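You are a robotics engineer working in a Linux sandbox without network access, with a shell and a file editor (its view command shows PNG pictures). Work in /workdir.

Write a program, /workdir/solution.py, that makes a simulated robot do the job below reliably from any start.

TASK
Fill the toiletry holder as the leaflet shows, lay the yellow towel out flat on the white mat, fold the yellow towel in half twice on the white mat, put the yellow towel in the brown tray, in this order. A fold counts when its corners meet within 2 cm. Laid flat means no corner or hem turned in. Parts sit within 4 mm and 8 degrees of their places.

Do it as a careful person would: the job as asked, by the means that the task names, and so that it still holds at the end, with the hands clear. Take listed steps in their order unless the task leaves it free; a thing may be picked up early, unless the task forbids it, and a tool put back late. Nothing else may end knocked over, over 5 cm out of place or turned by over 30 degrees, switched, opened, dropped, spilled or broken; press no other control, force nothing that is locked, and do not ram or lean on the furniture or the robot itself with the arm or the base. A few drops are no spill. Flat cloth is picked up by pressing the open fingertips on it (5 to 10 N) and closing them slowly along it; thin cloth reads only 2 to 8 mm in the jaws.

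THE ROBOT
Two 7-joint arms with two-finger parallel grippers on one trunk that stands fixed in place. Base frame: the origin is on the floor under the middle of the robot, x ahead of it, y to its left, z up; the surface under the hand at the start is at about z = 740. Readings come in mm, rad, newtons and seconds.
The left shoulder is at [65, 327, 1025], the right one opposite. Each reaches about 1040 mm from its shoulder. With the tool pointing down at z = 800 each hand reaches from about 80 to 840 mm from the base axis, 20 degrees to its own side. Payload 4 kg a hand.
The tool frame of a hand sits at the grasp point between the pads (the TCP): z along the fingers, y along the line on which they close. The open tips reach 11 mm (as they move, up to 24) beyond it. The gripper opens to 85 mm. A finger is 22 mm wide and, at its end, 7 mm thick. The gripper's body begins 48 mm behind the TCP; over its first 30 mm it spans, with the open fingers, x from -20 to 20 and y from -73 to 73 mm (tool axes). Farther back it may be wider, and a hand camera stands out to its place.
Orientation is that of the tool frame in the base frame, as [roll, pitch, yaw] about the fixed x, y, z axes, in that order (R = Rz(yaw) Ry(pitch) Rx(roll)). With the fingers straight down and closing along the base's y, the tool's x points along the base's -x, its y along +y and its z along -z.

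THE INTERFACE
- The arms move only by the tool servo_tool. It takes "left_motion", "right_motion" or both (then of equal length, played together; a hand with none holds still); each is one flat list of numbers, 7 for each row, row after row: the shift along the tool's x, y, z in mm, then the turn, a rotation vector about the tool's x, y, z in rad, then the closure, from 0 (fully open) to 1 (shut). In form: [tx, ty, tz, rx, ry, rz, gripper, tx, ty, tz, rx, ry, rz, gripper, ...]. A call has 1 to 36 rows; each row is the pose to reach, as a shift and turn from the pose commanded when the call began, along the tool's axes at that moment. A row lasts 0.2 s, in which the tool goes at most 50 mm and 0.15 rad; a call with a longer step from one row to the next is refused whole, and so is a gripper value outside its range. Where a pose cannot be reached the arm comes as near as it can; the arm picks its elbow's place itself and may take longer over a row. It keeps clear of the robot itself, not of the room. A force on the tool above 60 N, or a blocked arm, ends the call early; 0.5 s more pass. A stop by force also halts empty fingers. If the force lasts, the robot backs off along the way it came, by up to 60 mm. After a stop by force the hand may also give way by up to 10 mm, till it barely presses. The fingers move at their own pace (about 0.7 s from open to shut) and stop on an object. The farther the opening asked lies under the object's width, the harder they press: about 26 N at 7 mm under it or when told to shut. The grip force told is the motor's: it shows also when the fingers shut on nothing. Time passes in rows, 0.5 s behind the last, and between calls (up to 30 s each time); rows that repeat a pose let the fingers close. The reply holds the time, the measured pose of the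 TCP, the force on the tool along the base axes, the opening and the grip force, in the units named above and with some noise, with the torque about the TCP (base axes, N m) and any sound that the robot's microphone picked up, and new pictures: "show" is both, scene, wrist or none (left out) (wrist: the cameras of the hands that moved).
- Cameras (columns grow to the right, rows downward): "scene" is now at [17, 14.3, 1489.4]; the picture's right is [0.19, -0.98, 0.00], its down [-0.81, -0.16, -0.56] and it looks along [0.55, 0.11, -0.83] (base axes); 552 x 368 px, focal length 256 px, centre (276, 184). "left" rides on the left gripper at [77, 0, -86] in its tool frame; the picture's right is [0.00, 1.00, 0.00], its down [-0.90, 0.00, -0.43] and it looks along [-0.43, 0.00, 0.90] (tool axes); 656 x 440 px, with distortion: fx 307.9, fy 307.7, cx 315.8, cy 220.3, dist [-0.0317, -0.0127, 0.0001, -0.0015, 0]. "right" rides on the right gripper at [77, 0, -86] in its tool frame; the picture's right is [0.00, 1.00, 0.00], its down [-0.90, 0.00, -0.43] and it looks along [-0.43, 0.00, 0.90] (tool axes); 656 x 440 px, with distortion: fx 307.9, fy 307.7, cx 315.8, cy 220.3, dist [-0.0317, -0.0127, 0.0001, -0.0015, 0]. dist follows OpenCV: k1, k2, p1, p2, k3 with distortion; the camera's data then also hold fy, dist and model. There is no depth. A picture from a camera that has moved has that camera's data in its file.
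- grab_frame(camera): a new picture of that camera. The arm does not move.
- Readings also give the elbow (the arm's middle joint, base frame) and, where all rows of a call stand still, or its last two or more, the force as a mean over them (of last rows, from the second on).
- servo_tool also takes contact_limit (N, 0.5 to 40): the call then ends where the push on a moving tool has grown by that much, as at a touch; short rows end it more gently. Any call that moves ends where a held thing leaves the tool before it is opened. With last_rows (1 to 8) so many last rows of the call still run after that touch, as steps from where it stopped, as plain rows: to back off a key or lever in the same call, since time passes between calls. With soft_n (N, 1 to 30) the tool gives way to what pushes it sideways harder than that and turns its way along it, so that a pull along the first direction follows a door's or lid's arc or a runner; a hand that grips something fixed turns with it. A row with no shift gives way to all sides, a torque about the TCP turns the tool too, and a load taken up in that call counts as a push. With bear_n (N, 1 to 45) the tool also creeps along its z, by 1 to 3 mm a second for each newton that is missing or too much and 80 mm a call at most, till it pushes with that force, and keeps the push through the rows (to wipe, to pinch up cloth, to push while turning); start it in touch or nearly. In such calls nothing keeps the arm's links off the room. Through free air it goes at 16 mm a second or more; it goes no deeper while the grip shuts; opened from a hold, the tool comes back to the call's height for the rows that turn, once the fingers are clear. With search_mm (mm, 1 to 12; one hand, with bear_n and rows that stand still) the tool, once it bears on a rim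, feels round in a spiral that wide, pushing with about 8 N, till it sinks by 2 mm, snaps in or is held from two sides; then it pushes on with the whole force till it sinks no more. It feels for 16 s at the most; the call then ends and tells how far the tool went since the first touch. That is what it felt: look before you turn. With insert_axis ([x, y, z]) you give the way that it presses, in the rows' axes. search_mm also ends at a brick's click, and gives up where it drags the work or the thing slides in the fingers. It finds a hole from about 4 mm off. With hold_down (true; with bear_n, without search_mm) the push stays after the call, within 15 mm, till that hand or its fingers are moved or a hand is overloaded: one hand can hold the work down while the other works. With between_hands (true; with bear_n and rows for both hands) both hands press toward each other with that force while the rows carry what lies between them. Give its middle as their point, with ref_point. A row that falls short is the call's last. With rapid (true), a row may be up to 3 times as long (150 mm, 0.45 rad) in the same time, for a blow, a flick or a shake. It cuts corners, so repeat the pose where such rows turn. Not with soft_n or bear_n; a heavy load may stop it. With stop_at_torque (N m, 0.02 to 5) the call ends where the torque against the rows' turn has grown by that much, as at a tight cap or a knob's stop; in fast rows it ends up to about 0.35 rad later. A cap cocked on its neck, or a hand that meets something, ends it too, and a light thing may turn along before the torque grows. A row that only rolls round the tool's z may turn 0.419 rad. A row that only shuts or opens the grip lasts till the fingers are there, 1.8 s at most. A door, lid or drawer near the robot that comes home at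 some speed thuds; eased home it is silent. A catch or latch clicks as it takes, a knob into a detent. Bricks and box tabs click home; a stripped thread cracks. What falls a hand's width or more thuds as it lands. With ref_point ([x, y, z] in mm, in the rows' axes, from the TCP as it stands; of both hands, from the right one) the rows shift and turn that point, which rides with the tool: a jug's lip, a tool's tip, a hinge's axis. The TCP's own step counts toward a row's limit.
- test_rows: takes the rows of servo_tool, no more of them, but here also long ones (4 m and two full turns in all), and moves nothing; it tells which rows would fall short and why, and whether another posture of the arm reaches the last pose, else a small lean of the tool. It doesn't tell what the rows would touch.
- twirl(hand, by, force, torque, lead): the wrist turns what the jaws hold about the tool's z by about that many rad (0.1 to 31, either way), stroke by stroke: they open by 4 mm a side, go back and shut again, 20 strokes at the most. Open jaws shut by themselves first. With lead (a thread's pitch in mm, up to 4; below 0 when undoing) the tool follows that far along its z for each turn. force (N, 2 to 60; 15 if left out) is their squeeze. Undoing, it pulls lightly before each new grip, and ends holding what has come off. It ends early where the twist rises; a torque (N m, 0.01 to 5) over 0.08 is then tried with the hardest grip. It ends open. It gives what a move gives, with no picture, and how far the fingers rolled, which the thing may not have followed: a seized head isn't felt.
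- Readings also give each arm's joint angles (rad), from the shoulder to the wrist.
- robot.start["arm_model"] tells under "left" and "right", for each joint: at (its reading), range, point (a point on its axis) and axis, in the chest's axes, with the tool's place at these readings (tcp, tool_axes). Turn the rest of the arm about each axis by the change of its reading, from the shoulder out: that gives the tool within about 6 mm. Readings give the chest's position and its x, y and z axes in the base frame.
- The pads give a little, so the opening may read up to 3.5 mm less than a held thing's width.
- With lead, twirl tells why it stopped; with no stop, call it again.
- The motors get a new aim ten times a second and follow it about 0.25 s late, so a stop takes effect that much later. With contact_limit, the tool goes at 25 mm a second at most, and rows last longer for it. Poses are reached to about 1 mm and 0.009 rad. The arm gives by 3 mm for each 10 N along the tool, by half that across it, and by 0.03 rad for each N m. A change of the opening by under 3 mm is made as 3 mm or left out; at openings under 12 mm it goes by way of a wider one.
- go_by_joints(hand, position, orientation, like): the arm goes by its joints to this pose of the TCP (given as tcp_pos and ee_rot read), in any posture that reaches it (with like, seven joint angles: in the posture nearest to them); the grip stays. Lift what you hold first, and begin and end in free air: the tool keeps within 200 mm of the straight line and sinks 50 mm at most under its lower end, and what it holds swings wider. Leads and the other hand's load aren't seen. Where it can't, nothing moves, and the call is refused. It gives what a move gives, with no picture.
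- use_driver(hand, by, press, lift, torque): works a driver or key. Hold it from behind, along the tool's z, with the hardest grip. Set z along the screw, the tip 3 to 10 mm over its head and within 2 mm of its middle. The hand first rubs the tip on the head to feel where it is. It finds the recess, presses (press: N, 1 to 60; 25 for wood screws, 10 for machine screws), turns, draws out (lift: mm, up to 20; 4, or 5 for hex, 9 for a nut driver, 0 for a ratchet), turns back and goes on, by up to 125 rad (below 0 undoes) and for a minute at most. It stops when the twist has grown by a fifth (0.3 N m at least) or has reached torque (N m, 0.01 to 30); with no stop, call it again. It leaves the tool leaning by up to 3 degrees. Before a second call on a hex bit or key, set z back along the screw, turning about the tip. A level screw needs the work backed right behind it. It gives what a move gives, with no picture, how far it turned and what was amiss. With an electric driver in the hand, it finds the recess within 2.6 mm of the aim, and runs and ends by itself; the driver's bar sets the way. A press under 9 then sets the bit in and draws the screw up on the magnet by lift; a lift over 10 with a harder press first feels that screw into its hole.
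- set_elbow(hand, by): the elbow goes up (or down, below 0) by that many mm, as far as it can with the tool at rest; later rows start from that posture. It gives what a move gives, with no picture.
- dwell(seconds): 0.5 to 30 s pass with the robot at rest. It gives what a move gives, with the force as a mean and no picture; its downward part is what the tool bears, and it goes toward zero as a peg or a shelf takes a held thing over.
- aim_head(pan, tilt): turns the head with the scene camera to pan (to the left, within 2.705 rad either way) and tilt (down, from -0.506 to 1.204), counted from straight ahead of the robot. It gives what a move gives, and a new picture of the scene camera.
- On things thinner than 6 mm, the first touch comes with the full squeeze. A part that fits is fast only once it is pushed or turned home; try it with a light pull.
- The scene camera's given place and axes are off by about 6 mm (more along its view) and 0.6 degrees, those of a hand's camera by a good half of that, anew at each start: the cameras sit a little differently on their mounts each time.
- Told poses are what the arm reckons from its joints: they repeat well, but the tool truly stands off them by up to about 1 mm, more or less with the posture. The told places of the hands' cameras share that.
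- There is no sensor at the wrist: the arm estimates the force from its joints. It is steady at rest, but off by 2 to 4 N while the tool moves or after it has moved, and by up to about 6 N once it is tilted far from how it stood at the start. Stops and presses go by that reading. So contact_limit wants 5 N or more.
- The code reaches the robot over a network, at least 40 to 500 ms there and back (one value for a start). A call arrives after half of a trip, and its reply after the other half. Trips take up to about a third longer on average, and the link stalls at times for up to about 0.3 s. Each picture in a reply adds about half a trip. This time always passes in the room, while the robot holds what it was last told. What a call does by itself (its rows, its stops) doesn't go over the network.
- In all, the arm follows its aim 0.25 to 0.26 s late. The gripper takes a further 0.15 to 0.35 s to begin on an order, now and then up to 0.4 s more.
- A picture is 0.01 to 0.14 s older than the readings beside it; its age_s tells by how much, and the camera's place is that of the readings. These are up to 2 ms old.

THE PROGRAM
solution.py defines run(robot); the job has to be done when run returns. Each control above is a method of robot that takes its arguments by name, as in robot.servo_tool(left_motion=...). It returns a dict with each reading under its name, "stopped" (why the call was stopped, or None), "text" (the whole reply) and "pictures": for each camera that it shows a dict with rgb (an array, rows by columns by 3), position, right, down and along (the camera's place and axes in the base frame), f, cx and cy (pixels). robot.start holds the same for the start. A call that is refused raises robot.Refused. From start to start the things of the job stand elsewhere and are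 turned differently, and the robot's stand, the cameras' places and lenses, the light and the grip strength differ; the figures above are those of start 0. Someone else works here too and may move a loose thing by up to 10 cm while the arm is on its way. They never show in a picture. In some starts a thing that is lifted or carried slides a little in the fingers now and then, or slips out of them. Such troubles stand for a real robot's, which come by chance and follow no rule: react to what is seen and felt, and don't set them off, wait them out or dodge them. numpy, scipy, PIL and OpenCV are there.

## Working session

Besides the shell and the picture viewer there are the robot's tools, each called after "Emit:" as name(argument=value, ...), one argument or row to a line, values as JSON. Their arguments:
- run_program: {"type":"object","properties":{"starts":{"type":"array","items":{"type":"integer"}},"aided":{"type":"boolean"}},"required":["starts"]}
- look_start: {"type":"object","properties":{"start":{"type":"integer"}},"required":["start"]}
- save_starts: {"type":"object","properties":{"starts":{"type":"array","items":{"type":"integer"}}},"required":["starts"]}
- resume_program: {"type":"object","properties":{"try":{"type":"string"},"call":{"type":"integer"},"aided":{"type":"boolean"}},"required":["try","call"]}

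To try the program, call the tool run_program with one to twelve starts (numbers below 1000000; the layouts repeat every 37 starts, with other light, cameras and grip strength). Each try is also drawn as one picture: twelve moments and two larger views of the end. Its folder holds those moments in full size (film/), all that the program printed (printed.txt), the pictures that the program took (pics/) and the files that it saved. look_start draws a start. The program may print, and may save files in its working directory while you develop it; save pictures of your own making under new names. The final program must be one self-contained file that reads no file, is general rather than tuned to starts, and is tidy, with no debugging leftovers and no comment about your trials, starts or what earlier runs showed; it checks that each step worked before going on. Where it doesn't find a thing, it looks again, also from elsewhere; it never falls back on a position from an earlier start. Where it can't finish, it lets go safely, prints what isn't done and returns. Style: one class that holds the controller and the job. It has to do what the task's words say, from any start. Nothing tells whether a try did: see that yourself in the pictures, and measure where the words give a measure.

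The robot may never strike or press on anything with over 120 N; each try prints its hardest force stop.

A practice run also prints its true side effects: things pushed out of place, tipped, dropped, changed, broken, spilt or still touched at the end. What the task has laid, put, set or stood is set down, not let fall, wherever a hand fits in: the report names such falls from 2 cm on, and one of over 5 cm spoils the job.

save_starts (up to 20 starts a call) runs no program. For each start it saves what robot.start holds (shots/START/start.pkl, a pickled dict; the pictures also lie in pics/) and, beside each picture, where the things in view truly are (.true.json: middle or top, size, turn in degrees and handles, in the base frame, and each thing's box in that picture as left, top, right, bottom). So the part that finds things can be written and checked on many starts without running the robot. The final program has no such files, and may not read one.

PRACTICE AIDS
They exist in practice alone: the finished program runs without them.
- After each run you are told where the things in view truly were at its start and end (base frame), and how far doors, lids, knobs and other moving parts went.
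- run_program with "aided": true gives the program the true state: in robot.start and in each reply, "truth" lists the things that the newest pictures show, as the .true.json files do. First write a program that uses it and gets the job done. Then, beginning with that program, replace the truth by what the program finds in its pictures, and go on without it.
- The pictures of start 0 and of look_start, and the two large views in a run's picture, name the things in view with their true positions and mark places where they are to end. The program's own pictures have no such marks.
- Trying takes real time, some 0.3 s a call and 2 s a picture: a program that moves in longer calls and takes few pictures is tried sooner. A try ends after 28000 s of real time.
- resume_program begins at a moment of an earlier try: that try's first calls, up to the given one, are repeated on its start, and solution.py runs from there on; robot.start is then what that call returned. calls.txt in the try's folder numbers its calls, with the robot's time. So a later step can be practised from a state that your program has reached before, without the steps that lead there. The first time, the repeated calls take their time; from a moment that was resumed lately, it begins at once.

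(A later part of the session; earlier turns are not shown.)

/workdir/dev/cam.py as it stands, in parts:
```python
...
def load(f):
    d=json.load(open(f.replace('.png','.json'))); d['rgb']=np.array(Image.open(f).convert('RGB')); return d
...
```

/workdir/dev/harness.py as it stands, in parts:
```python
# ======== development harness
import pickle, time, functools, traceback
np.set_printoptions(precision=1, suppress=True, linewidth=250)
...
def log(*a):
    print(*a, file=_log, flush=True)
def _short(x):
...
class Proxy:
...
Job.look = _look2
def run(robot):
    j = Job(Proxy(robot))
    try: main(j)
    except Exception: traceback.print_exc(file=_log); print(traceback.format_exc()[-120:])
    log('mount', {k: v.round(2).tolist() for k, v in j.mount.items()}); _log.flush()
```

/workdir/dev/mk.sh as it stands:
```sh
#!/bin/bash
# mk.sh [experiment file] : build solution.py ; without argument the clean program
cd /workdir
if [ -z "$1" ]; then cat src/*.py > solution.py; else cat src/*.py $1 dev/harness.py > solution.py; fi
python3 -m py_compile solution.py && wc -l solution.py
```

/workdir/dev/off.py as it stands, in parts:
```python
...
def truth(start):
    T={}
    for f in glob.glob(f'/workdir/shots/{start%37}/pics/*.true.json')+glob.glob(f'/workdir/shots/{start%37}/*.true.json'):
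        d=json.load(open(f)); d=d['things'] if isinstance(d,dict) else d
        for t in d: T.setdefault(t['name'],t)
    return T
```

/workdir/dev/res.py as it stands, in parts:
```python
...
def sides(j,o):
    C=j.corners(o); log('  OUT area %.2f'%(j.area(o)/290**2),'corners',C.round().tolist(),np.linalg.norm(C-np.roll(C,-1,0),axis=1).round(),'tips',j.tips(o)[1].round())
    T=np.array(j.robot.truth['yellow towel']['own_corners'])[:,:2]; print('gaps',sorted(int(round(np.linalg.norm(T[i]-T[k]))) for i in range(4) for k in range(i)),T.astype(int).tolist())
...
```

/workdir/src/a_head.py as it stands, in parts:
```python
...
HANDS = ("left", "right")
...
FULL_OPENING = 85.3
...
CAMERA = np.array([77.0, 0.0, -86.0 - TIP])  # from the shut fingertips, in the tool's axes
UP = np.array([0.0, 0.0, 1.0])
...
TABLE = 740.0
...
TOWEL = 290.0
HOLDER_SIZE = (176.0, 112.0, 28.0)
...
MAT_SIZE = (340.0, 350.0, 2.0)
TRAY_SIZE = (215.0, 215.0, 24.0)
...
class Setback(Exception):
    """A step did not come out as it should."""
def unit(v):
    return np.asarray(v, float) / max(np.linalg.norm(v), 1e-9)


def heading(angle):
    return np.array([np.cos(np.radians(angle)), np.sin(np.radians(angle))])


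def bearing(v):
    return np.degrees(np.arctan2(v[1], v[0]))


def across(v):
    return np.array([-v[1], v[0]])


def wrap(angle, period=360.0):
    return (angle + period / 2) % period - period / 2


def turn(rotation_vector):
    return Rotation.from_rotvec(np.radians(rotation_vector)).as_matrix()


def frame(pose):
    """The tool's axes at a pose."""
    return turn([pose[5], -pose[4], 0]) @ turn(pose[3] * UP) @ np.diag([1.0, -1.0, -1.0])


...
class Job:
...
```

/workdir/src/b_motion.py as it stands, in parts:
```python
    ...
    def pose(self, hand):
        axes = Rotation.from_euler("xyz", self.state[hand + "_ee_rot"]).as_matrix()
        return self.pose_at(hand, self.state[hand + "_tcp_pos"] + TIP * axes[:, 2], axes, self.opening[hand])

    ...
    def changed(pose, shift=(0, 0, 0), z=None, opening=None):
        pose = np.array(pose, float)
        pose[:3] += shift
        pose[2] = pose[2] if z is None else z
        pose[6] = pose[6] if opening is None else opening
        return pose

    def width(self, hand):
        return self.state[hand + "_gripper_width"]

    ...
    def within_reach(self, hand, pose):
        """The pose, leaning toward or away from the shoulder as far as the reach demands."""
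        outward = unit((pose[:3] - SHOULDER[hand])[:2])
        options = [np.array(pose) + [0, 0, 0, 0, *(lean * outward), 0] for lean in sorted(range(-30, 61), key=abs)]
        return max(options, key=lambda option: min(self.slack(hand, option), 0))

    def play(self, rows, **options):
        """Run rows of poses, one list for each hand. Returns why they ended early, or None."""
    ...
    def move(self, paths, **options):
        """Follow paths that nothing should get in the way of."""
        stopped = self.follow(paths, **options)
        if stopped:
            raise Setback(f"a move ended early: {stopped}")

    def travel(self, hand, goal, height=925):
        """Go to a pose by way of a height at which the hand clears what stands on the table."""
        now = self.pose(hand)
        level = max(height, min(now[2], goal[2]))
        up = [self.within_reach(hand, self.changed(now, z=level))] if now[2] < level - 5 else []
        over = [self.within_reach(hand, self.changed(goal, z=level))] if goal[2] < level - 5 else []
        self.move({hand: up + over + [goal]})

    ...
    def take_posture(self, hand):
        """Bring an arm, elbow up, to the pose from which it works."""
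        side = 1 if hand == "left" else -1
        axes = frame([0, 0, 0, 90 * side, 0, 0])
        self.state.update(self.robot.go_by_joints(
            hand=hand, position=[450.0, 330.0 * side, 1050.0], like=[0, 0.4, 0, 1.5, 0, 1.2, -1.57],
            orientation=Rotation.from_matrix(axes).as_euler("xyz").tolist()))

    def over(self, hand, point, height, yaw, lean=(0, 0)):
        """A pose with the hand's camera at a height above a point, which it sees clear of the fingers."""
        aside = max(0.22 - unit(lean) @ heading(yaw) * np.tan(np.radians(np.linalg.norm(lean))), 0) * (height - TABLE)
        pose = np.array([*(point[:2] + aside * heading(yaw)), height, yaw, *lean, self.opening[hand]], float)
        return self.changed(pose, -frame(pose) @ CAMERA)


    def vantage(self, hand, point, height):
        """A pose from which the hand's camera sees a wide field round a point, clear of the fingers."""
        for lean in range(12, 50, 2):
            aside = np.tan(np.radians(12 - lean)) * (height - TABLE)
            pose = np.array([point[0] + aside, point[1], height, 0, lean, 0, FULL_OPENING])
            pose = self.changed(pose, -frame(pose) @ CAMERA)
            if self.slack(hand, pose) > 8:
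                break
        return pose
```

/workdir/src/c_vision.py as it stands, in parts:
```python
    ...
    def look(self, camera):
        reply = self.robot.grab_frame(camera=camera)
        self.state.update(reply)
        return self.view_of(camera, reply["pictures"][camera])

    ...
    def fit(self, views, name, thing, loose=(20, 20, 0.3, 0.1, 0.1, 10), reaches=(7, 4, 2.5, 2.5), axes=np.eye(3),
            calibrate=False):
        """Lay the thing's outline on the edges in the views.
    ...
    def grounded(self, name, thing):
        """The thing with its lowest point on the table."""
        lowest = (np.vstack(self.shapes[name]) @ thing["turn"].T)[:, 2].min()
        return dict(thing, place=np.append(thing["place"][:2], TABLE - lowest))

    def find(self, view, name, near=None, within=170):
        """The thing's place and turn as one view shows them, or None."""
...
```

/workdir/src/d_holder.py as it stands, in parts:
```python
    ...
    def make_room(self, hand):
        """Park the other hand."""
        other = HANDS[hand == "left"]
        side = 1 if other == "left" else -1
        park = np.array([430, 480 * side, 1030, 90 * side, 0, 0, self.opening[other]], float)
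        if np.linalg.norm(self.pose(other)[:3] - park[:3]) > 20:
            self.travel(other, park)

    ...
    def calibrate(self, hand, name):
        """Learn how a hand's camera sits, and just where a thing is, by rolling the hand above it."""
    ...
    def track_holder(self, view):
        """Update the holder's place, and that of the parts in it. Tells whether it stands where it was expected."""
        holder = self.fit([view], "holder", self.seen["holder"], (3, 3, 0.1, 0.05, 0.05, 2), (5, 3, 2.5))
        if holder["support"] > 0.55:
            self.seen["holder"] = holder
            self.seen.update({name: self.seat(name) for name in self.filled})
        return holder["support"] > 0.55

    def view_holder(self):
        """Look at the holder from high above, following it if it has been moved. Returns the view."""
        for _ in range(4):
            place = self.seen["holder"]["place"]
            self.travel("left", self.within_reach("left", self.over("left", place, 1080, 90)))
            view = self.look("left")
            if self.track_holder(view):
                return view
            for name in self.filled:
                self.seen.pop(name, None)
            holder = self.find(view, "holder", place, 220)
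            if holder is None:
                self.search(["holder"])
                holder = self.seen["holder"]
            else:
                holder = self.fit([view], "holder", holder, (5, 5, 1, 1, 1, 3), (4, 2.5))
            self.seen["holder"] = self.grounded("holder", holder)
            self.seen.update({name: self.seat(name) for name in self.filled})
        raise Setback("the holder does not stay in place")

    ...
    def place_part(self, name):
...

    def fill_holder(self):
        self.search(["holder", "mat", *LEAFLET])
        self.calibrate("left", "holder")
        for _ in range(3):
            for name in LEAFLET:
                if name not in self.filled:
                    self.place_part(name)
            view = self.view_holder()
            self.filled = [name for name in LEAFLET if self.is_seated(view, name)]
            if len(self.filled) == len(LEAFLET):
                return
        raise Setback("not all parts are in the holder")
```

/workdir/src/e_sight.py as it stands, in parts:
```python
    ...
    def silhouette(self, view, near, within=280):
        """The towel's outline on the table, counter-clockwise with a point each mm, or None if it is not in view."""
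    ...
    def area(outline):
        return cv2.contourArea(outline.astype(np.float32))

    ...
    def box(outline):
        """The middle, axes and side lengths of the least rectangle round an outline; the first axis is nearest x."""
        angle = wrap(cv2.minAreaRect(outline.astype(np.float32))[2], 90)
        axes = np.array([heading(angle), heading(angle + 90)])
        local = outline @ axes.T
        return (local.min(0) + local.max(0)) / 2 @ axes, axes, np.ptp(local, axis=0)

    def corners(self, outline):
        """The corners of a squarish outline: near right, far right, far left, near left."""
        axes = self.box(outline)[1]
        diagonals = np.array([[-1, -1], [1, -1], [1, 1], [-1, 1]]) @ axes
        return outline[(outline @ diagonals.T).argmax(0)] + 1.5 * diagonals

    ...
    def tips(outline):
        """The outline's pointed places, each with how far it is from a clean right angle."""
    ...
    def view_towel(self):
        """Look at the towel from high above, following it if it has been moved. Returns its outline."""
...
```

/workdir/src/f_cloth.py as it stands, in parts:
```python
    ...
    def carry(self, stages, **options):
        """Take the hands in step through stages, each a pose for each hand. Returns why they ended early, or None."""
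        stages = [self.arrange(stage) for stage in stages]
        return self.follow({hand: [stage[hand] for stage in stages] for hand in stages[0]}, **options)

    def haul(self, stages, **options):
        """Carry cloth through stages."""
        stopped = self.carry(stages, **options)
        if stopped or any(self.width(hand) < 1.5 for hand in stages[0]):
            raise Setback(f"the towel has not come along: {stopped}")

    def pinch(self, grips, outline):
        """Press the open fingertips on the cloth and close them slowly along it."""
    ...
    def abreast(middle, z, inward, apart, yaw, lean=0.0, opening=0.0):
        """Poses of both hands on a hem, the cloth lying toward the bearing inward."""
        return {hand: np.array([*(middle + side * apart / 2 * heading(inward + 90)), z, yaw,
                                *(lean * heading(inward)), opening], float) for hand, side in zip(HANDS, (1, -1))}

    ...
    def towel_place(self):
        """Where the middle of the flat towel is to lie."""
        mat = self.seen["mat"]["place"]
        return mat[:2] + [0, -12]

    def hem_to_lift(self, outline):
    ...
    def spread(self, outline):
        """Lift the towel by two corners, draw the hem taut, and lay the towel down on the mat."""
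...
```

View /tmp/a.png

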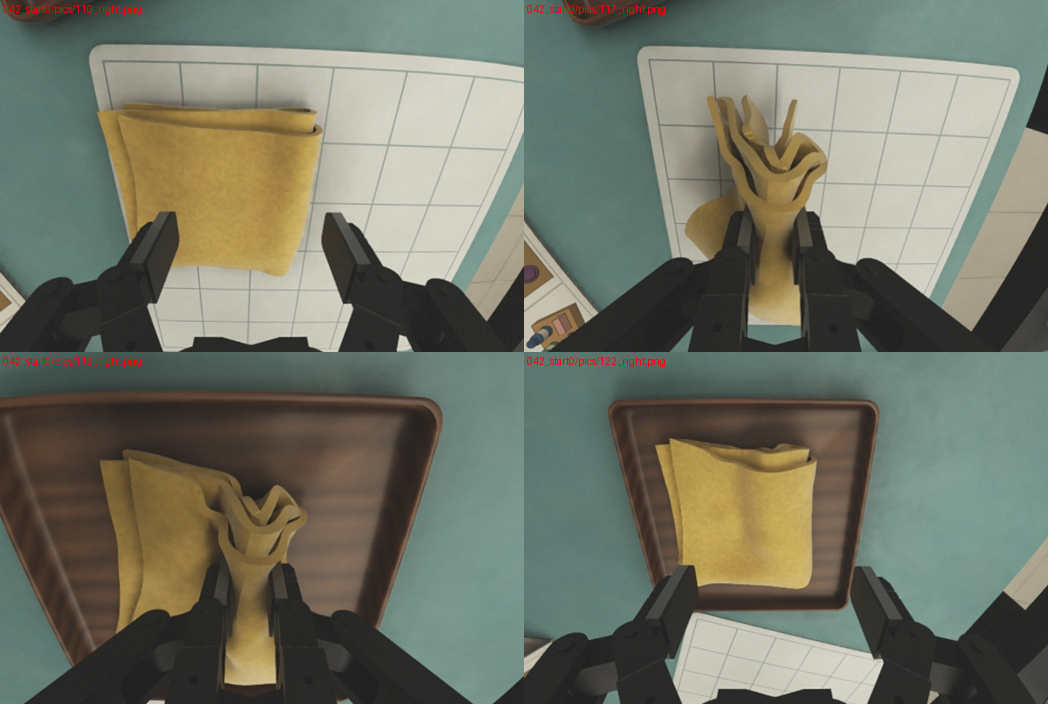

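```bash
cd /workdir && cp -r src /tmp/src_bak_042 && cat > src/g_fold.py <<'E'

    # ---------------------------------------------------------------- folding the towel

    def corner_near(self, view, expected, outward):
        """The towel's corner that points outward near where it is expected."""
        outline = self.silhouette(view, expected, 45)
        near = [] if outline is None else outline[np.linalg.norm(outline - expected, axis=1) < 40]
        if len(near) < 20:
            raise Setback("the towel has slid away")
        return near[(near @ outward).argmax()] + 1.5 * outward

    def fold(self, outline, layers):
        """Carry a hem over onto the opposite one: the left hem of the flat towel, the near end of the strip."""
        def stage(middle, z, lean, opening=0.0):
            poses = self.abreast(middle, TABLE + z, bearing(way), apart, bearing(way) + 90, lean, opening)
            if layers == 2:
                poses["left"][4:6] -= 12 * across(way)
                poses["right"][3:6] += [-180, *(12 * across(way))]
            return poses

        # The second fold pushes its inner layer out; the first one allows for half of that by a shear.
        inset, short, shear, lean = {1: (12, 35, 9, 0), 2: (19, 29, 0, 10)}[layers]
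        level = 9 + 10 * layers
        left, right, right_goal, left_goal = np.roll(self.corners(outline), -1 - layers, 0)
        way = across(unit(right - left))
        apart = max(np.linalg.norm(left - right) - 2 * inset, 108)
        start, goal = right + (inset + apart / 2) * across(way), (left_goal + right_goal) / 2
        self.pinch(stage(start + 16 * way, 4 * layers, 3 + 3 * layers, 38), outline)
        self.haul([stage(start + share * (goal - start), z, tilt)
                   for share, z, tilt in ((0.07, 35, 6), (0.27, 80, 5), (0.51, 125, 0), (0.72, 85, 0))], step=20, rest=2)
        left_goal = self.corner_near(self.look("left"), left_goal, way + across(way))
        right_goal = self.corner_near(self.look("right"), right_goal, way - across(way))
        way = across(unit(right_goal - left_goal))
        goal = (left_goal + right_goal) / 2 if layers == 1 else right_goal + (inset + apart / 2) * across(way)
        goal += shear * across(way) - short * way
        self.haul([stage(goal - 10 * way, level + 15, lean / 2), stage(goal, level, lean)], step=20)
        self.carry([stage(goal, level, lean, 50)] * 3, rest=0)
        # The open fingers smooth the hem forward before they rise.
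        self.carry([stage(goal + s * way, level + z, 6 + 3 * layers, 50) for s, z in ((15, 0), (58, 0), (64, 21))],
                   step=12, rest=0)
        self.carry([{hand: self.changed(self.pose(hand), z=900) for hand in HANDS}])
        self.towel = (3 * (left_goal + right_goal) + left + right) / 8
E
cat > src/h_tray.py <<'E'

    # ---------------------------------------------------------------- putting the towel away

    def view_tray(self):
        """Look at the tray from high above, following it if it has been moved."""
        mat = self.seen["mat"]["place"]
        elsewhere = [mat + offset for offset in ((150, -330, 0), (-50, -450, 0), (200, -600, 0), (200, -50, 0))]
        self.make_room("right")
        for _ in range(7):
            if "tray" not in self.seen and not elsewhere:
                break
            near = self.seen.pop("tray")["place"] if "tray" in self.seen else elsewhere.pop(0)
            self.travel("right", self.vantage("right", near, 1200))
            tray = self.find(self.look("right"), "tray", near, 260)
            if tray:
                self.seen["tray"] = tray
                if np.linalg.norm(tray["place"][:2] - near[:2]) < 60:
                    return
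        raise Setback("the tray is not to be seen")

    def put_in_tray(self, outline):
        """Pinch the folded towel up through all its layers and lay it down in the tray, far end first."""
        def stage(s, z, lean, opening=0.0):
            point = middle + s * way - 22 * across(way)
            return {"right": np.array([*point, TABLE + z, bearing(way) - 90, *(lean * way), opening])}

        middle, (way, _), _ = self.box(outline)
        self.make_room("right")
        self.pinch(stage(-25, 14, 0, 76), outline)
        if self.width("right") < 14:
            raise Setback("not all layers of the towel are in the fingers")
        self.haul([stage(-25, 125, 0)], step=20)
        for _ in range(4):
            middle, way = self.seen["tray"]["place"][:2], heading(wrap(bearing(self.seen["tray"]["turn"][:, 0]), 90))
            self.haul([stage(30, 125, 20)], step=18)
            tray = self.fit([self.look("right")], "tray", self.seen["tray"], (4, 4, 0.1, 0.05, 0.05, 2))
            if tray["support"] > 0.4:
                break
            self.view_tray()
        self.haul([stage(30, 88, 20), stage(-15, 50, 20), stage(-35, 30, 5), stage(-25, 21, 0)], step=18)
        self.carry([stage(-25, 21, 0, 80)] * 3, rest=0)
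        self.carry([stage(-25, 160, 0, 80)], step=20)
        self.towel = middle
E
cat > src/z_run.py <<'E'

    # ---------------------------------------------------------------- the job

    def folds(self, outline):
        """How many neat folds an outline shows, or None if the towel lies untidily."""
        corners, (_, _, sides) = self.corners(outline), self.box(outline)
        hems = np.linalg.norm(corners - np.roll(corners, 1, 0), axis=1)
        if self.area(outline) > 0.92 * TOWEL ** 2 and hems.min() > TOWEL - 20:
            return 0 if (self.tips(outline)[1] < 14).sum() == 4 else None
        if self.area(outline) > 0.85 * sides.prod() and TOWEL / 2 - 12 < sides[1] < TOWEL / 2 + 20:
            if abs(sides[0] - TOWEL) < 22:
                return 1
            if abs(sides[0] - TOWEL / 2) < 22:
                return 2
        return None

    def lies_on(self, outline, name, size):
        thing = self.seen[name]
        return (abs((outline - thing["place"][:2]) @ thing["turn"][:2, :2]) < np.array(size[:2]) / 2).all()

    def let_go(self):
        """Set down what the hands hold of the towel, open them and rise."""
        holding = [hand for hand in HANDS if self.opening[hand] < 1 and self.width(hand) > 1.5]
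        if holding:
            self.carry([{hand: self.changed(self.pose(hand), z=TABLE + 15) for hand in holding}], step=10, contact_limit=8)
        self.play({hand: [self.changed(self.pose(hand), opening=max(self.width(hand), 50))] * 4 for hand in HANDS})
        self.carry([{hand: self.changed(self.pose(hand), z=max(self.pose(hand)[2], 925)) for hand in HANDS}])

    def tend_towel(self):
        """Spread, fold and put away the towel, judging after each step what it needs next."""
        self.view_tray()
        self.calibrate("right", "tray")
        reached = None
        for _ in range(8):
            try:
                outline = self.view_towel()
                folds = self.folds(outline)
                if folds == reached == 2 and self.lies_on(outline, "tray", TRAY_SIZE):
                    return
                in_order = folds == 0 or (None not in (folds, reached) and folds <= reached + 1)
                reached = folds if in_order and self.lies_on(outline, "mat", np.add(MAT_SIZE, 30)) else None
                if reached is None:
                    self.spread(outline)
                elif reached < 2:
                    self.fold(outline, reached + 1)
                else:
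                    self.put_in_tray(outline)
            except Setback as setback:
                print(f"Trying again: {setback}.")
                self.let_go()
        raise Setback("the towel is not done")

    def run(self):
        for hand in ("right", "left"):
            self.take_posture(hand)
        self.fill_holder()
        self.tend_towel()


def run(robot):
    Job(robot).run()
E
python3 - <<'E'
import re
p='/workdir/src/b_motion.py'; s=open(p).read()
s=s.replace("        return self.changed(pose, -frame(pose) @ CAMERA)\n\n\n    def vantage","        return self.changed(pose, -frame(pose) @ CAMERA)\n\n    def vantage")
s=s.replace("pose = np.array([point[0] + aside, point[1], height, 0, lean, 0, FULL_OPENING])","pose = np.array([point[0] + aside, point[1], height, 0, lean, 0, FULL_OPENING * (self.opening[hand] > 0)])")
open(p,'w').write(s)
p='/workdir/src/d_holder.py'; s=open(p).read()
s=s.replace('''            place = self.seen["holder"]["place"]
            self.travel("left", self.within_reach("left", self.over("left", place, 1080, 90)))''','''            place, lengthwise = self.seen["holder"]["place"], self.seen["holder"]["turn"][:, 0]
            self.travel("left", self.within_reach("left", self.over("left", place, 1080, 90)))''')
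s=s.replace('''            self.seen["holder"] = self.grounded("holder", holder)
''','''            if self.filled and holder["turn"][:, 0] @ lengthwise < 0:
                holder["turn"] = holder["turn"] @ turn(180 * UP)
            self.seen["holder"] = self.grounded("holder", holder)
''')
s=s.replace('''    def fill_holder(self):
''','''    def room_on_mat(self):
        """How far to the left of the mat's middle the holder begins."""
        holder = self.seen["holder"]
        return (holder["place"] + self.shapes["holder"][0] @ holder["turn"].T - self.seen["mat"]["place"])[:, 1].min()

    def nudge_holder(self, distance):
        """Push the holder to the left with the two fingertips, one on each side of its middle."""
        holder = self.seen["holder"]
        touches = []
        for x in (28, -28):
            line = np.array([[x, y, 0] for y in range(-120, 0)])
            inside = (abs(line @ holder["turn"]) <= np.array(HOLDER_SIZE) / 2).all(1)
            touches.append((holder["place"] + line[inside.argmax()])[:2])
        inward = across(unit(touches[0] - touches[1]))
        touch = np.array([*(np.mean(touches, 0) - 11 * inward), TABLE + 8, bearing(-inward), *(15 * inward),
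                          min(np.linalg.norm(touches[0] - touches[1]), FULL_OPENING)])
        before, after = (self.changed(touch, [0, y, 0]) for y in (-16, distance))
        self.travel("left", self.changed(before, [*(-20 * inward), 70]))
        if self.track_holder(self.look("left")):
            self.move({"left": [self.changed(before, 20 * UP), before]}, step=10, rest=0, contact_limit=10)
            self.move({"left": [after]}, step=5, contact_limit=25)
            self.seen["holder"] = dict(holder, place=holder["place"] + [0, distance, 0])
            self.move({"left": [self.changed(after, [*(-15 * inward), 0]), self.changed(after, [*(-30 * inward), 110])]})

    def clear_mat(self):
        """Shift the holder, by no more than a few centimetres, if it stands in the towel's way."""
        room = self.room_on_mat()
        goal = self.seen["holder"]["place"][1] + max(min(195 - room, 43), 125 - room)
        for _ in range(3):
            distance = goal - self.seen["holder"]["place"][1]
            if distance > 12:
                self.nudge_holder(distance)
                self.view_holder()

    def fill_holder(self):
''')
s=s.replace('''                    self.place_part(name)
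            view = self.view_holder()
''','''                    self.place_part(name)
            if not cleared:
                self.clear_mat()
                cleared = True
            view = self.view_holder()
''')
s=s.replace('''        self.calibrate("left", "holder")
        for _ in range(3):''','''        self.calibrate("left", "holder")
        cleared = False
        for _ in range(3):''')
open(p,'w').write(s)
p='/workdir/src/f_cloth.py'; s=open(p).read()
s=s.replace('''        mat = self.seen["mat"]["place"]
        return mat[:2] + [0, -12]
''','''        mat = self.seen["mat"]["place"]
        return mat[:2] + [np.interp(mat[0], (530, 630), (-8, -18)), np.clip(self.room_on_mat() - TOWEL / 2 - 30, -30, -12)]
''')
open(p,'w').write(s)
p='/workdir/dev/harness.py'; s=open(p).read()
s=s.replace('''def run(robot):
    j = Job(Proxy(robot))
''','''KEEP=('opening','gain','mount','seen','filled','held','towel')
def checkpoint(j): pickle.dump({k: getattr(j, k) for k in KEEP}, open('state_%d.pkl' % j.robot.n, 'wb'))
_vt = Job.view_towel
def _vt2(j):
    checkpoint(j); n0=j.robot.n; o = _vt(j); C=j.corners(o); T=np.array(j.robot.truth.get('yellow towel',{}).get('own_corners',np.zeros((4,3))))
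    log('  OUT from %d area %.2f'%(n0,j.area(o)/290**2),'box',j.box(o)[2].round(),'fill %.2f'%(j.area(o)/j.box(o)[2].prod()),'rel',(j.box(o)[0]-j.seen['mat']['place'][:2]).round(),'hems',np.linalg.norm(C-np.roll(C,-1,0),axis=1).round(),'tips',j.tips(o)[1].round(),'folds',j.folds(o),
        'gaps',sorted(int(round(np.linalg.norm(T[i,:2]-T[k,:2]))) for i in range(4) for k in range(i)),'open',j.robot.truth.get('yellow towel',{}).get('lies_open'))
    return o
Job.view_towel = _vt2
_cm = Job.clear_mat
def _cm2(j): checkpoint(j); log('  CLEAR from %d room %.0f'%(j.robot.n,j.room_on_mat())); _cm(j); log('  CLEARED room %.0f'%j.room_on_mat(),_short(j.seen['holder']))
Job.clear_mat = _cm2
def print(*a): log('  SAY',*a)
def run(robot):
    j = Job(Proxy(robot))
    if 'STATE' in globals():
        import base64; j.robot.n=STATE[0]; j.__dict__.update(pickle.loads(base64.b64decode(STATE[1])))
''')
s=s.replace("print(traceback.format_exc()[-120:])","__import__('builtins').print(traceback.format_exc()[-120:])")
open(p,'w').write(s)
E
cat > dev/st.py <<'E'
# st.py run call : the job's knowledge at a checkpoint, for a resumed try
import sys,base64
print('STATE=(%s,%r)'%(sys.argv[2],base64.b64encode(open(f'/workdir/runs/{sys.argv[1]}/state_{sys.argv[2]}.pkl','rb').read())))
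E
cat > dev/sum.sh <<'E'
#!/bin/bash
for f in /workdir/runs/$1*/log.txt; do echo "== $(basename $(dirname $f)) $(grep -E '^[0-9]+ ' $f | tail -1 | awk '{print $1, $NF"s"}')"; grep -E "OUT|SAY|CLEAR|Setback:|Error|Refused" $f | grep -v "raise " | sed 's/\.\([] ]\)/\1/g; s/  */ /g; s/, /,/g' | cut -c1-${2:-200}; done
E
chmod +x dev/sum.sh; cat dev/x_all.py; dev/mk.sh dev/x_all.py
```

```text
TRACE=['find','fit','take','insert','best_grip','is_seated','track_holder','set_down']
def main(j): j.run()
1325 solution.py
```

Emit:
run_program(
  starts=[0,25,6,27,33,31],
  aided=true,
)

```text
start 0: the program crashed; ended at 0 s after 0 calls; force stops 0; side effects: none; picture: runs/043_start0/film.png
truly, at the start (base frame, mm): toiletry holder middle [435.0, 549.0, 754.0], turned -17.0 degrees; orange hair wash bottle middle [586.0, 602.0, 783.0], turned -42.0 degrees; green hair balm bottle middle [634.0, 525.0, 783.0], turned -119.0 degrees; blue shower gel bottle middle [673.0, 648.0, 783.0], turned 15.0 degrees; purple hand cream bottle middle [402.0, 429.0, 783.0], turned 156.0 degrees; red bath foam bottle middle [633.0, 399.0, 783.0], turned 165.0 degrees; pink soap bar middle [487.0, 404.0, 762.0], turned -100.0 degrees; yellow towel middle [440.0, -202.0, 752.0], its own corners [[359.0, -99.0, 743.0], [433.0, -375.0, 745.0], [514.0, -292.0, 743.0], [450.0, -35.0, 761.0]], 46% lying open; white mat top [530.0, 150.0, 742.0], turned -90.0 degrees; brown tray top [666.0, -171.0, 745.0], turned -71.0 degrees; brown tray middle [666.0, -171.0, 752.0], turned -71.0 degrees
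truly, at the end (base frame, mm): toiletry holder middle [435.0, 549.0, 754.0], turned -17.0 degrees; orange hair wash bottle middle [586.0, 602.0, 783.0], turned -42.0 degrees; green hair balm bottle middle [634.0, 525.0, 783.0], turned -119.0 degrees; blue shower gel bottle middle [673.0, 648.0, 783.0], turned 15.0 degrees; purple hand cream bottle middle [402.0, 429.0, 783.0], turned 156.0 degrees; red bath foam bottle middle [633.0, 399.0, 783.0], turned 165.0 degrees; pink soap bar middle [487.0, 404.0, 762.0], turned -100.0 degrees; yellow towel middle [440.0, -202.0, 752.0], its own corners [[359.0, -99.0, 743.0], [433.0, -375.0, 745.0], [514.0, -292.0, 743.0], [450.0, -35.0, 761.0]], 46% lying open; white mat top [530.0, 150.0, 742.0], turned -90.0 degrees; brown tray top [666.0, -171.0, 745.0], turned -71.0 degrees; brown tray middle [666.0, -171.0, 752.0], turned -71.0 degrees
Traceback (most recent call last):
  File "solution.py", line 1320, in run
    j = Job(Proxy(robot))
            ~~~~~^^^^^^^
  File "solution.py", line 1276, in __init__
    def __init__(s, r): s.r = r; s.start = r.start; s.Refused = r.Refused; s.n = 0; s.tape = []; s.truth = {}; s.t0 = time.time(); s.see(r.start)
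                                                                                                                                   ~~~~~^^^^^^^^^
  File "solution.py", line 1280, in see
    if t['name'] == 'yellow towel' and s.truth.get(t['name']) != t: log('      TOWEL', np.array(t['own_corners']).astype(int).tolist(), t['lies_open'], t['top_z'])
                                                                    ~~~^^^^^^^^^^^^^^^^^^^^^^^^^^^^^^^^^^^^^^^^^^^^^^^^^^^^^^^^^^^^^^^^^^^^^^^^^^^^^^^^^^^^^^^^^^^^
  File "solution.py", line 1265, in log
    print(*a, file=_log, flush=True)
    ~~~~~^^^^^^^^^^^^^^^^^^^^^^^^^^^
TypeError: print() got an unexpected keyword argument 'file'

start 25: the program crashed; ended at 0 s after 0 calls; force stops 0; side effects: none; picture: runs/043_start25/film.png
truly, at the start (base frame, mm): toiletry holder middle [467.0, 286.0, 756.0], turned -55.0 degrees; orange hair wash bottle middle [685.0, 411.0, 783.0], turned -23.0 degrees; green hair balm bottle middle [620.0, 370.0, 783.0], turned 24.0 degrees; blue shower gel bottle middle [672.0, 528.0, 783.0], turned -152.0 degrees; purple hand cream bottle middle [507.0, 582.0, 783.0], turned 168.0 degrees; red bath foam bottle middle [392.0, 459.0, 783.0], turned -158.0 degrees; pink soap bar middle [691.0, 326.0, 762.0], turned -5.0 degrees; yellow towel middle [423.0, -295.0, 752.0], its own corners [[344.0, -191.0, 743.0], [414.0, -468.0, 745.0], [495.0, -386.0, 743.0], [435.0, -128.0, 761.0]], 46% lying open; white mat top [530.0, 100.0, 742.0], turned -90.0 degrees; brown tray top [656.0, -237.0, 745.0], turned -96.0 degrees; toiletry leaflet middle [896.0, 245.0, 873.0], turned -108.0 degrees; brown tray middle [656.0, -237.0, 752.0], turned -96.0 degrees
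truly, at the end (base frame, mm): toiletry holder middle [467.0, 286.0, 756.0], turned -55.0 degrees; orange hair wash bottle middle [685.0, 411.0, 783.0], turned -23.0 degrees; green hair balm bottle middle [620.0, 370.0, 783.0], turned 24.0 degrees; blue shower gel bottle middle [672.0, 528.0, 783.0], turned -152.0 degrees; purple hand cream bottle middle [507.0, 582.0, 783.0], turned 168.0 degrees; red bath foam bottle middle [392.0, 459.0, 783.0], turned -158.0 degrees; pink soap bar middle [691.0, 326.0, 762.0], turned -5.0 degrees; yellow towel middle [423.0, -295.0, 752.0], its own corners [[344.0, -191.0, 743.0], [414.0, -468.0, 745.0], [495.0, -386.0, 743.0], [435.0, -128.0, 761.0]], 46% lying open; white mat top [530.0, 100.0, 742.0], turned -90.0 degrees; brown tray top [656.0, -237.0, 745.0], turned -96.0 degrees; toiletry leaflet middle [896.0, 245.0, 873.0], turned -108.0 degrees; brown tray middle [656.0, -237.0, 752.0], turned -96.0 degrees
Traceback (most recent call last):
  File "solution.py", line 1320, in run
    j = Job(Proxy(robot))
            ~~~~~^^^^^^^
  File "solution.py", line 1276, in __init__
    def __init__(s, r): s.r = r; s.start = r.start; s.Refused = r.Refused; s.n = 0; s.tape = []; s.truth = {}; s.t0 = time.time(); s.see(r.start)
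                                                                                                                                   ~~~~~^^^^^^^^^
  File "solution.py", line 1280, in see
    if t['name'] == 'yellow towel' and s.truth.get(t['name']) != t: log('      TOWEL', np.array(t['own_corners']).astype(int).tolist(), t['lies_open'], t['top_z'])
                                                                    ~~~^^^^^^^^^^^^^^^^^^^^^^^^^^^^^^^^^^^^^^^^^^^^^^^^^^^^^^^^^^^^^^^^^^^^^^^^^^^^^^^^^^^^^^^^^^^^
  File "solution.py", line 1265, in log
    print(*a, file=_log, flush=True)
    ~~~~~^^^^^^^^^^^^^^^^^^^^^^^^^^^
TypeError: print() got an unexpected keyword argument 'file'

start 6: the program crashed; ended at 0 s after 0 calls; force stops 0; side effects: none; picture: runs/043_start6/film.png
truly, at the start (base frame, mm): toiletry holder middle [611.0, 237.0, 756.0], turned 3.0 degrees; orange hair wash bottle middle [699.0, 360.0, 783.0], turned 160.0 degrees; green hair balm bottle middle [746.0, 241.0, 783.0], turned -79.0 degrees; blue shower gel bottle middle [489.0, 368.0, 783.0], turned 160.0 degrees; purple hand cream bottle middle [780.0, 343.0, 783.0], turned 81.0 degrees; red bath foam bottle middle [651.0, 437.0, 783.0], turned -149.0 degrees; pink soap bar middle [581.0, 429.0, 762.0], turned -167.0 degrees; yellow towel middle [532.0, -364.0, 752.0], its own corners [[448.0, -263.0, 743.0], [530.0, -537.0, 745.0], [608.0, -452.0, 743.0], [537.0, -197.0, 761.0]], 46% lying open; white mat top [630.0, 50.0, 742.0], turned -90.0 degrees; brown tray top [826.0, -282.0, 745.0], turned -105.0 degrees
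truly, at the end (base frame, mm): toiletry holder middle [611.0, 237.0, 756.0], turned 3.0 degrees; orange hair wash bottle middle [699.0, 360.0, 783.0], turned 160.0 degrees; green hair balm bottle middle [746.0, 241.0, 783.0], turned -79.0 degrees; blue shower gel bottle middle [489.0, 368.0, 783.0], turned 160.0 degrees; purple hand cream bottle middle [780.0, 343.0, 783.0], turned 81.0 degrees; red bath foam bottle middle [651.0, 437.0, 783.0], turned -149.0 degrees; pink soap bar middle [581.0, 429.0, 762.0], turned -167.0 degrees; yellow towel middle [532.0, -364.0, 752.0], its own corners [[448.0, -263.0, 743.0], [530.0, -537.0, 745.0], [608.0, -452.0, 743.0], [537.0, -197.0, 761.0]], 46% lying open; white mat top [630.0, 50.0, 742.0], turned -90.0 degrees; brown tray top [826.0, -282.0, 745.0], turned -105.0 degrees
Traceback (most recent call last):
  File "solution.py", line 1320, in run
    j = Job(Proxy(robot))
            ~~~~~^^^^^^^
  File "solution.py", line 1276, in __init__
    def __init__(s, r): s.r = r; s.start = r.start; s.Refused = r.Refused; s.n = 0; s.tape = []; s.truth = {}; s.t0 = time.time(); s.see(r.start)
                                                                                                                                   ~~~~~^^^^^^^^^
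  File "solution.py", line 1280, in see
    if t['name'] == 'yellow towel' and s.truth.get(t['name']) != t: log('      TOWEL', np.array(t['own_corners']).astype(int).tolist(), t['lies_open'], t['top_z'])
                                                                    ~~~^^^^^^^^^^^^^^^^^^^^^^^^^^^^^^^^^^^^^^^^^^^^^^^^^^^^^^^^^^^^^^^^^^^^^^^^^^^^^^^^^^^^^^^^^^^^
  File "solution.py", line 1265, in log
    print(*a, file=_log, flush=True)
    ~~~~~^^^^^^^^^^^^^^^^^^^^^^^^^^^
TypeError: print() got an unexpected keyword argument 'file'

start 27: the program crashed; ended at 0 s after 0 calls; force stops 0; side effects: none; picture: runs/043_start27/film.png
truly, at the start (base frame, mm): toiletry holder middle [548.0, 262.0, 755.0], turned -68.0 degrees; orange hair wash bottle middle [706.0, 337.0, 783.0], turned 126.0 degrees; green hair balm bottle middle [728.0, 277.0, 783.0], turned -109.0 degrees; blue shower gel bottle middle [505.0, 415.0, 783.0], turned 109.0 degrees; purple hand cream bottle middle [899.0, 357.0, 783.0], turned 114.0 degrees; red bath foam bottle middle [678.0, 412.0, 783.0], turned 3.0 degrees; pink soap bar middle [721.0, 523.0, 762.0], turned -42.0 degrees; yellow towel middle [529.0, -331.0, 752.0], its own corners [[453.0, -225.0, 743.0], [515.0, -504.0, 745.0], [599.0, -424.0, 743.0], [546.0, -165.0, 761.0]], 45% lying open; white mat top [630.0, 50.0, 742.0], turned -90.0 degrees; brown tray top [763.0, -282.0, 745.0], turned -77.0 degrees; brown tray middle [763.0, -282.0, 752.0], turned -77.0 degrees
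truly, at the end (base frame, mm): toiletry holder middle [548.0, 262.0, 755.0], turned -68.0 degrees; orange hair wash bottle middle [706.0, 337.0, 783.0], turned 126.0 degrees; green hair balm bottle middle [728.0, 277.0, 783.0], turned -109.0 degrees; blue shower gel bottle middle [505.0, 415.0, 783.0], turned 109.0 degrees; purple hand cream bottle middle [899.0, 357.0, 783.0], turned 114.0 degrees; red bath foam bottle middle [678.0, 412.0, 783.0], turned 3.0 degrees; pink soap bar middle [721.0, 523.0, 762.0], turned -42.0 degrees; yellow towel middle [529.0, -331.0, 752.0], its own corners [[453.0, -225.0, 743.0], [515.0, -504.0, 745.0], [599.0, -424.0, 743.0], [546.0, -165.0, 761.0]], 45% lying open; white mat top [630.0, 50.0, 742.0], turned -90.0 degrees; brown tray top [763.0, -282.0, 745.0], turned -77.0 degrees; brown tray middle [763.0, -282.0, 752.0], turned -77.0 degrees
Traceback (most recent call last):
  File "solution.py", line 1320, in run
    j = Job(Proxy(robot))
            ~~~~~^^^^^^^
  File "solution.py", line 1276, in __init__
    def __init__(s, r): s.r = r; s.start = r.start; s.Refused = r.Refused; s.n = 0; s.tape = []; s.truth = {}; s.t0 = time.time(); s.see(r.start)
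                                                                                                                                   ~~~~~^^^^^^^^^
  File "solution.py", line 1280, in see
    if t['name'] == 'yellow towel' and s.truth.get(t['name']) != t: log('      TOWEL', np.array(t['own_corners']).astype(int).tolist(), t['lies_open'], t['top_z'])
                                                                    ~~~^^^^^^^^^^^^^^^^^^^^^^^^^^^^^^^^^^^^^^^^^^^^^^^^^^^^^^^^^^^^^^^^^^^^^^^^^^^^^^^^^^^^^^^^^^^^
  File "solution.py", line 1265, in log
    print(*a, file=_log, flush=True)
    ~~~~~^^^^^^^^^^^^^^^^^^^^^^^^^^^
TypeError: print() got an unexpected keyword argument 'file'

start 33: the program crashed; ended at 0 s after 0 calls; force stops 0; side effects: none; picture: runs/043_start33/film.png
truly, at the start (base frame, mm): toiletry holder middle [409.0, 288.0, 754.0], turned -94.0 degrees; orange hair wash bottle middle [562.0, 294.0, 783.0], turned 34.0 degrees; green hair balm bottle middle [485.0, 421.0, 783.0], turned -43.0 degrees; blue shower gel bottle middle [509.0, 517.0, 783.0], turned 25.0 degrees; purple hand cream bottle middle [568.0, 204.0, 783.0], turned 77.0 degrees; red bath foam bottle middle [718.0, 211.0, 783.0], turned 83.0 degrees; pink soap bar middle [678.0, 437.0, 762.0], turned 101.0 degrees; yellow towel middle [430.0, -425.0, 752.0], its own corners [[345.0, -325.0, 743.0], [430.0, -598.0, 745.0], [507.0, -512.0, 743.0], [433.0, -258.0, 761.0]], 46% lying open; white mat top [530.0, 0.0, 742.0], turned -90.0 degrees; brown tray top [676.0, -352.0, 745.0], turned -118.0 degrees; brown tray middle [676.0, -352.0, 752.0], turned -118.0 degrees
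truly, at the end (base frame, mm): toiletry holder middle [409.0, 288.0, 754.0], turned -94.0 degrees; orange hair wash bottle middle [562.0, 294.0, 783.0], turned 34.0 degrees; green hair balm bottle middle [485.0, 421.0, 783.0], turned -43.0 degrees; blue shower gel bottle middle [509.0, 517.0, 783.0], turned 25.0 degrees; purple hand cream bottle middle [568.0, 204.0, 783.0], turned 77.0 degrees; red bath foam bottle middle [718.0, 211.0, 783.0], turned 83.0 degrees; pink soap bar middle [678.0, 437.0, 762.0], turned 101.0 degrees; yellow towel middle [430.0, -425.0, 752.0], its own corners [[345.0, -325.0, 743.0], [430.0, -598.0, 745.0], [507.0, -512.0, 743.0], [433.0, -258.0, 761.0]], 46% lying open; white mat top [530.0, 0.0, 742.0], turned -90.0 degrees; brown tray top [676.0, -352.0, 745.0], turned -118.0 degrees; brown tray middle [676.0, -352.0, 752.0], turned -118.0 degrees
Traceback (most recent call last):
  File "solution.py", line 1320, in run
    j = Job(Proxy(robot))
            ~~~~~^^^^^^^
  File "solution.py", line 1276, in __init__
    def __init__(s, r): s.r = r; s.start = r.start; s.Refused = r.Refused; s.n = 0; s.tape = []; s.truth = {}; s.t0 = time.time(); s.see(r.start)
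                                                                                                                                   ~~~~~^^^^^^^^^
  File "solution.py", line 1280, in see
    if t['name'] == 'yellow towel' and s.truth.get(t['name']) != t: log('      TOWEL', np.array(t['own_corners']).astype(int).tolist(), t['lies_open'], t['top_z'])
                                                                    ~~~^^^^^^^^^^^^^^^^^^^^^^^^^^^^^^^^^^^^^^^^^^^^^^^^^^^^^^^^^^^^^^^^^^^^^^^^^^^^^^^^^^^^^^^^^^^^
  File "solution.py", line 1265, in log
    print(*a, file=_log, flush=True)
    ~~~~~^^^^^^^^^^^^^^^^^^^^^^^^^^^
TypeError: print() got an unexpected keyword argument 'file'

start 31: the program crashed; ended at 0 s after 0 calls; force stops 0; side effects: none; picture: runs/043_start31/film.png
truly, at the start (base frame, mm): toiletry holder middle [421.0, 450.0, 754.0], turned 88.0 degrees; orange hair wash bottle middle [652.0, 483.0, 783.0], turned 30.0 degrees; green hair balm bottle middle [447.0, 311.0, 783.0], turned 169.0 degrees; blue shower gel bottle middle [588.0, 315.0, 783.0], turned 78.0 degrees; purple hand cream bottle middle [518.0, 296.0, 783.0], turned -21.0 degrees; red bath foam bottle middle [535.0, 473.0, 783.0], turned 136.0 degrees; pink soap bar middle [693.0, 332.0, 762.0], turned -28.0 degrees; yellow towel middle [422.0, -315.0, 752.0], its own corners [[344.0, -210.0, 743.0], [410.0, -488.0, 745.0], [493.0, -408.0, 743.0], [437.0, -148.0, 761.0]], 46% lying open; white mat top [530.0, 50.0, 742.0], turned -90.0 degrees; brown tray top [760.0, -255.0, 745.0], turned -81.0 degrees
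truly, at the end (base frame, mm): toiletry holder middle [421.0, 450.0, 754.0], turned 88.0 degrees; orange hair wash bottle middle [652.0, 483.0, 783.0], turned 30.0 degrees; green hair balm bottle middle [447.0, 311.0, 783.0], turned 169.0 degrees; blue shower gel bottle middle [588.0, 315.0, 783.0], turned 78.0 degrees; purple hand cream bottle middle [518.0, 296.0, 783.0], turned -21.0 degrees; red bath foam bottle middle [535.0, 473.0, 783.0], turned 136.0 degrees; pink soap bar middle [693.0, 332.0, 762.0], turned -28.0 degrees; yellow towel middle [422.0, -315.0, 752.0], its own corners [[344.0, -210.0, 743.0], [410.0, -488.0, 745.0], [493.0, -408.0, 743.0], [437.0, -148.0, 761.0]], 46% lying open; white mat top [530.0, 50.0, 742.0], turned -90.0 degrees; brown tray top [760.0, -255.0, 745.0], turned -81.0 degrees
Traceback (most recent call last):
  File "solution.py", line 1320, in run
    j = Job(Proxy(robot))
            ~~~~~^^^^^^^
  File "solution.py", line 1276, in __init__
    def __init__(s, r): s.r = r; s.start = r.start; s.Refused = r.Refused; s.n = 0; s.tape = []; s.truth = {}; s.t0 = time.time(); s.see(r.start)
                                                                                                                                   ~~~~~^^^^^^^^^
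  File "solution.py", line 1280, in see
    if t['name'] == 'yellow towel' and s.truth.get(t['name']) != t: log('      TOWEL', np.array(t['own_corners']).astype(int).tolist(), t['lies_open'], t['top_z'])
                                                                    ~~~^^^^^^^^^^^^^^^^^^^^^^^^^^^^^^^^^^^^^^^^^^^^^^^^^^^^^^^^^^^^^^^^^^^^^^^^^^^^^^^^^^^^^^^^^^^^
  File "solution.py", line 1265, in log
    print(*a, file=_log, flush=True)
    ~~~~~^^^^^^^^^^^^^^^^^^^^^^^^^^^
TypeError: print() got an unexpected keyword argument 'file'
```

```bash
cd /workdir && dev/sum.sh 043
```

```text
== 043_start0 
== 043_start25 
== 043_start27 
== 043_start31 
== 043_start33 
== 043_start6 
```

```bash
cd /workdir && python3 - <<'E'
p='/workdir/dev/harness.py'; s=open(p).read()
s=s.replace("import pickle, time, functools, traceback","import pickle, time, functools, traceback, builtins")
s=s.replace("    print(*a, file=_log, flush=True)","    builtins.print(*a, file=_log, flush=True)").replace("__import__('builtins').print","builtins.print")
open(p,'w').write(s)
E
cat > dev/smoke.py <<'E'
# runs solution.py against a stub that stops at the first call; also lists undefined names
import runpy,pickle,os,ast,builtins,sys
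src=open('/workdir/solution.py').read(); tree=ast.parse(src)
defined=set(dir(builtins))|{'STATE'}
for n in ast.walk(tree):
    if isinstance(n,ast.Name) and not isinstance(n.ctx,ast.Load): defined.add(n.id)
    elif isinstance(n,(ast.FunctionDef,ast.ClassDef)): defined.add(n.name)
    elif isinstance(n,ast.arg): defined.add(n.arg)
    elif isinstance(n,ast.alias): defined.add((n.asname or n.name).split('.')[0])
    elif isinstance(n,ast.ExceptHandler) and n.name: defined.add(n.name)
bad={n.id for n in ast.walk(tree) if isinstance(n,ast.Name) and n.id not in defined}
attrs={n.attr for n in ast.walk(tree) if isinstance(n,ast.Attribute) and not isinstance(n.ctx,ast.Load)}
bad|={n.attr for n in ast.walk(tree) if isinstance(n,ast.Attribute) and isinstance(n.value,ast.Name) and n.value.id in('self','j') and n.attr not in defined|attrs|{'__dict__'}}
if bad: print('UNDEFINED',bad)
os.makedirs('/tmp/smoke',exist_ok=True); os.chdir('/tmp/smoke')
class Stop(BaseException): pass
class R:
    start=pickle.load(open('/workdir/shots/0/start.pkl','rb'))
    class Refused(Exception): pass
    def __getattr__(s,n): raise Stop(n)
try: runpy.run_path('/workdir/solution.py')['run'](R())
except Stop as e: print('smoke ok:',e)
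E
echo 'python3 dev/smoke.py' >> dev/mk.sh; dev/mk.sh dev/x_all.py
```

```text
1325 solution.py
smoke ok: go_by_joints
```

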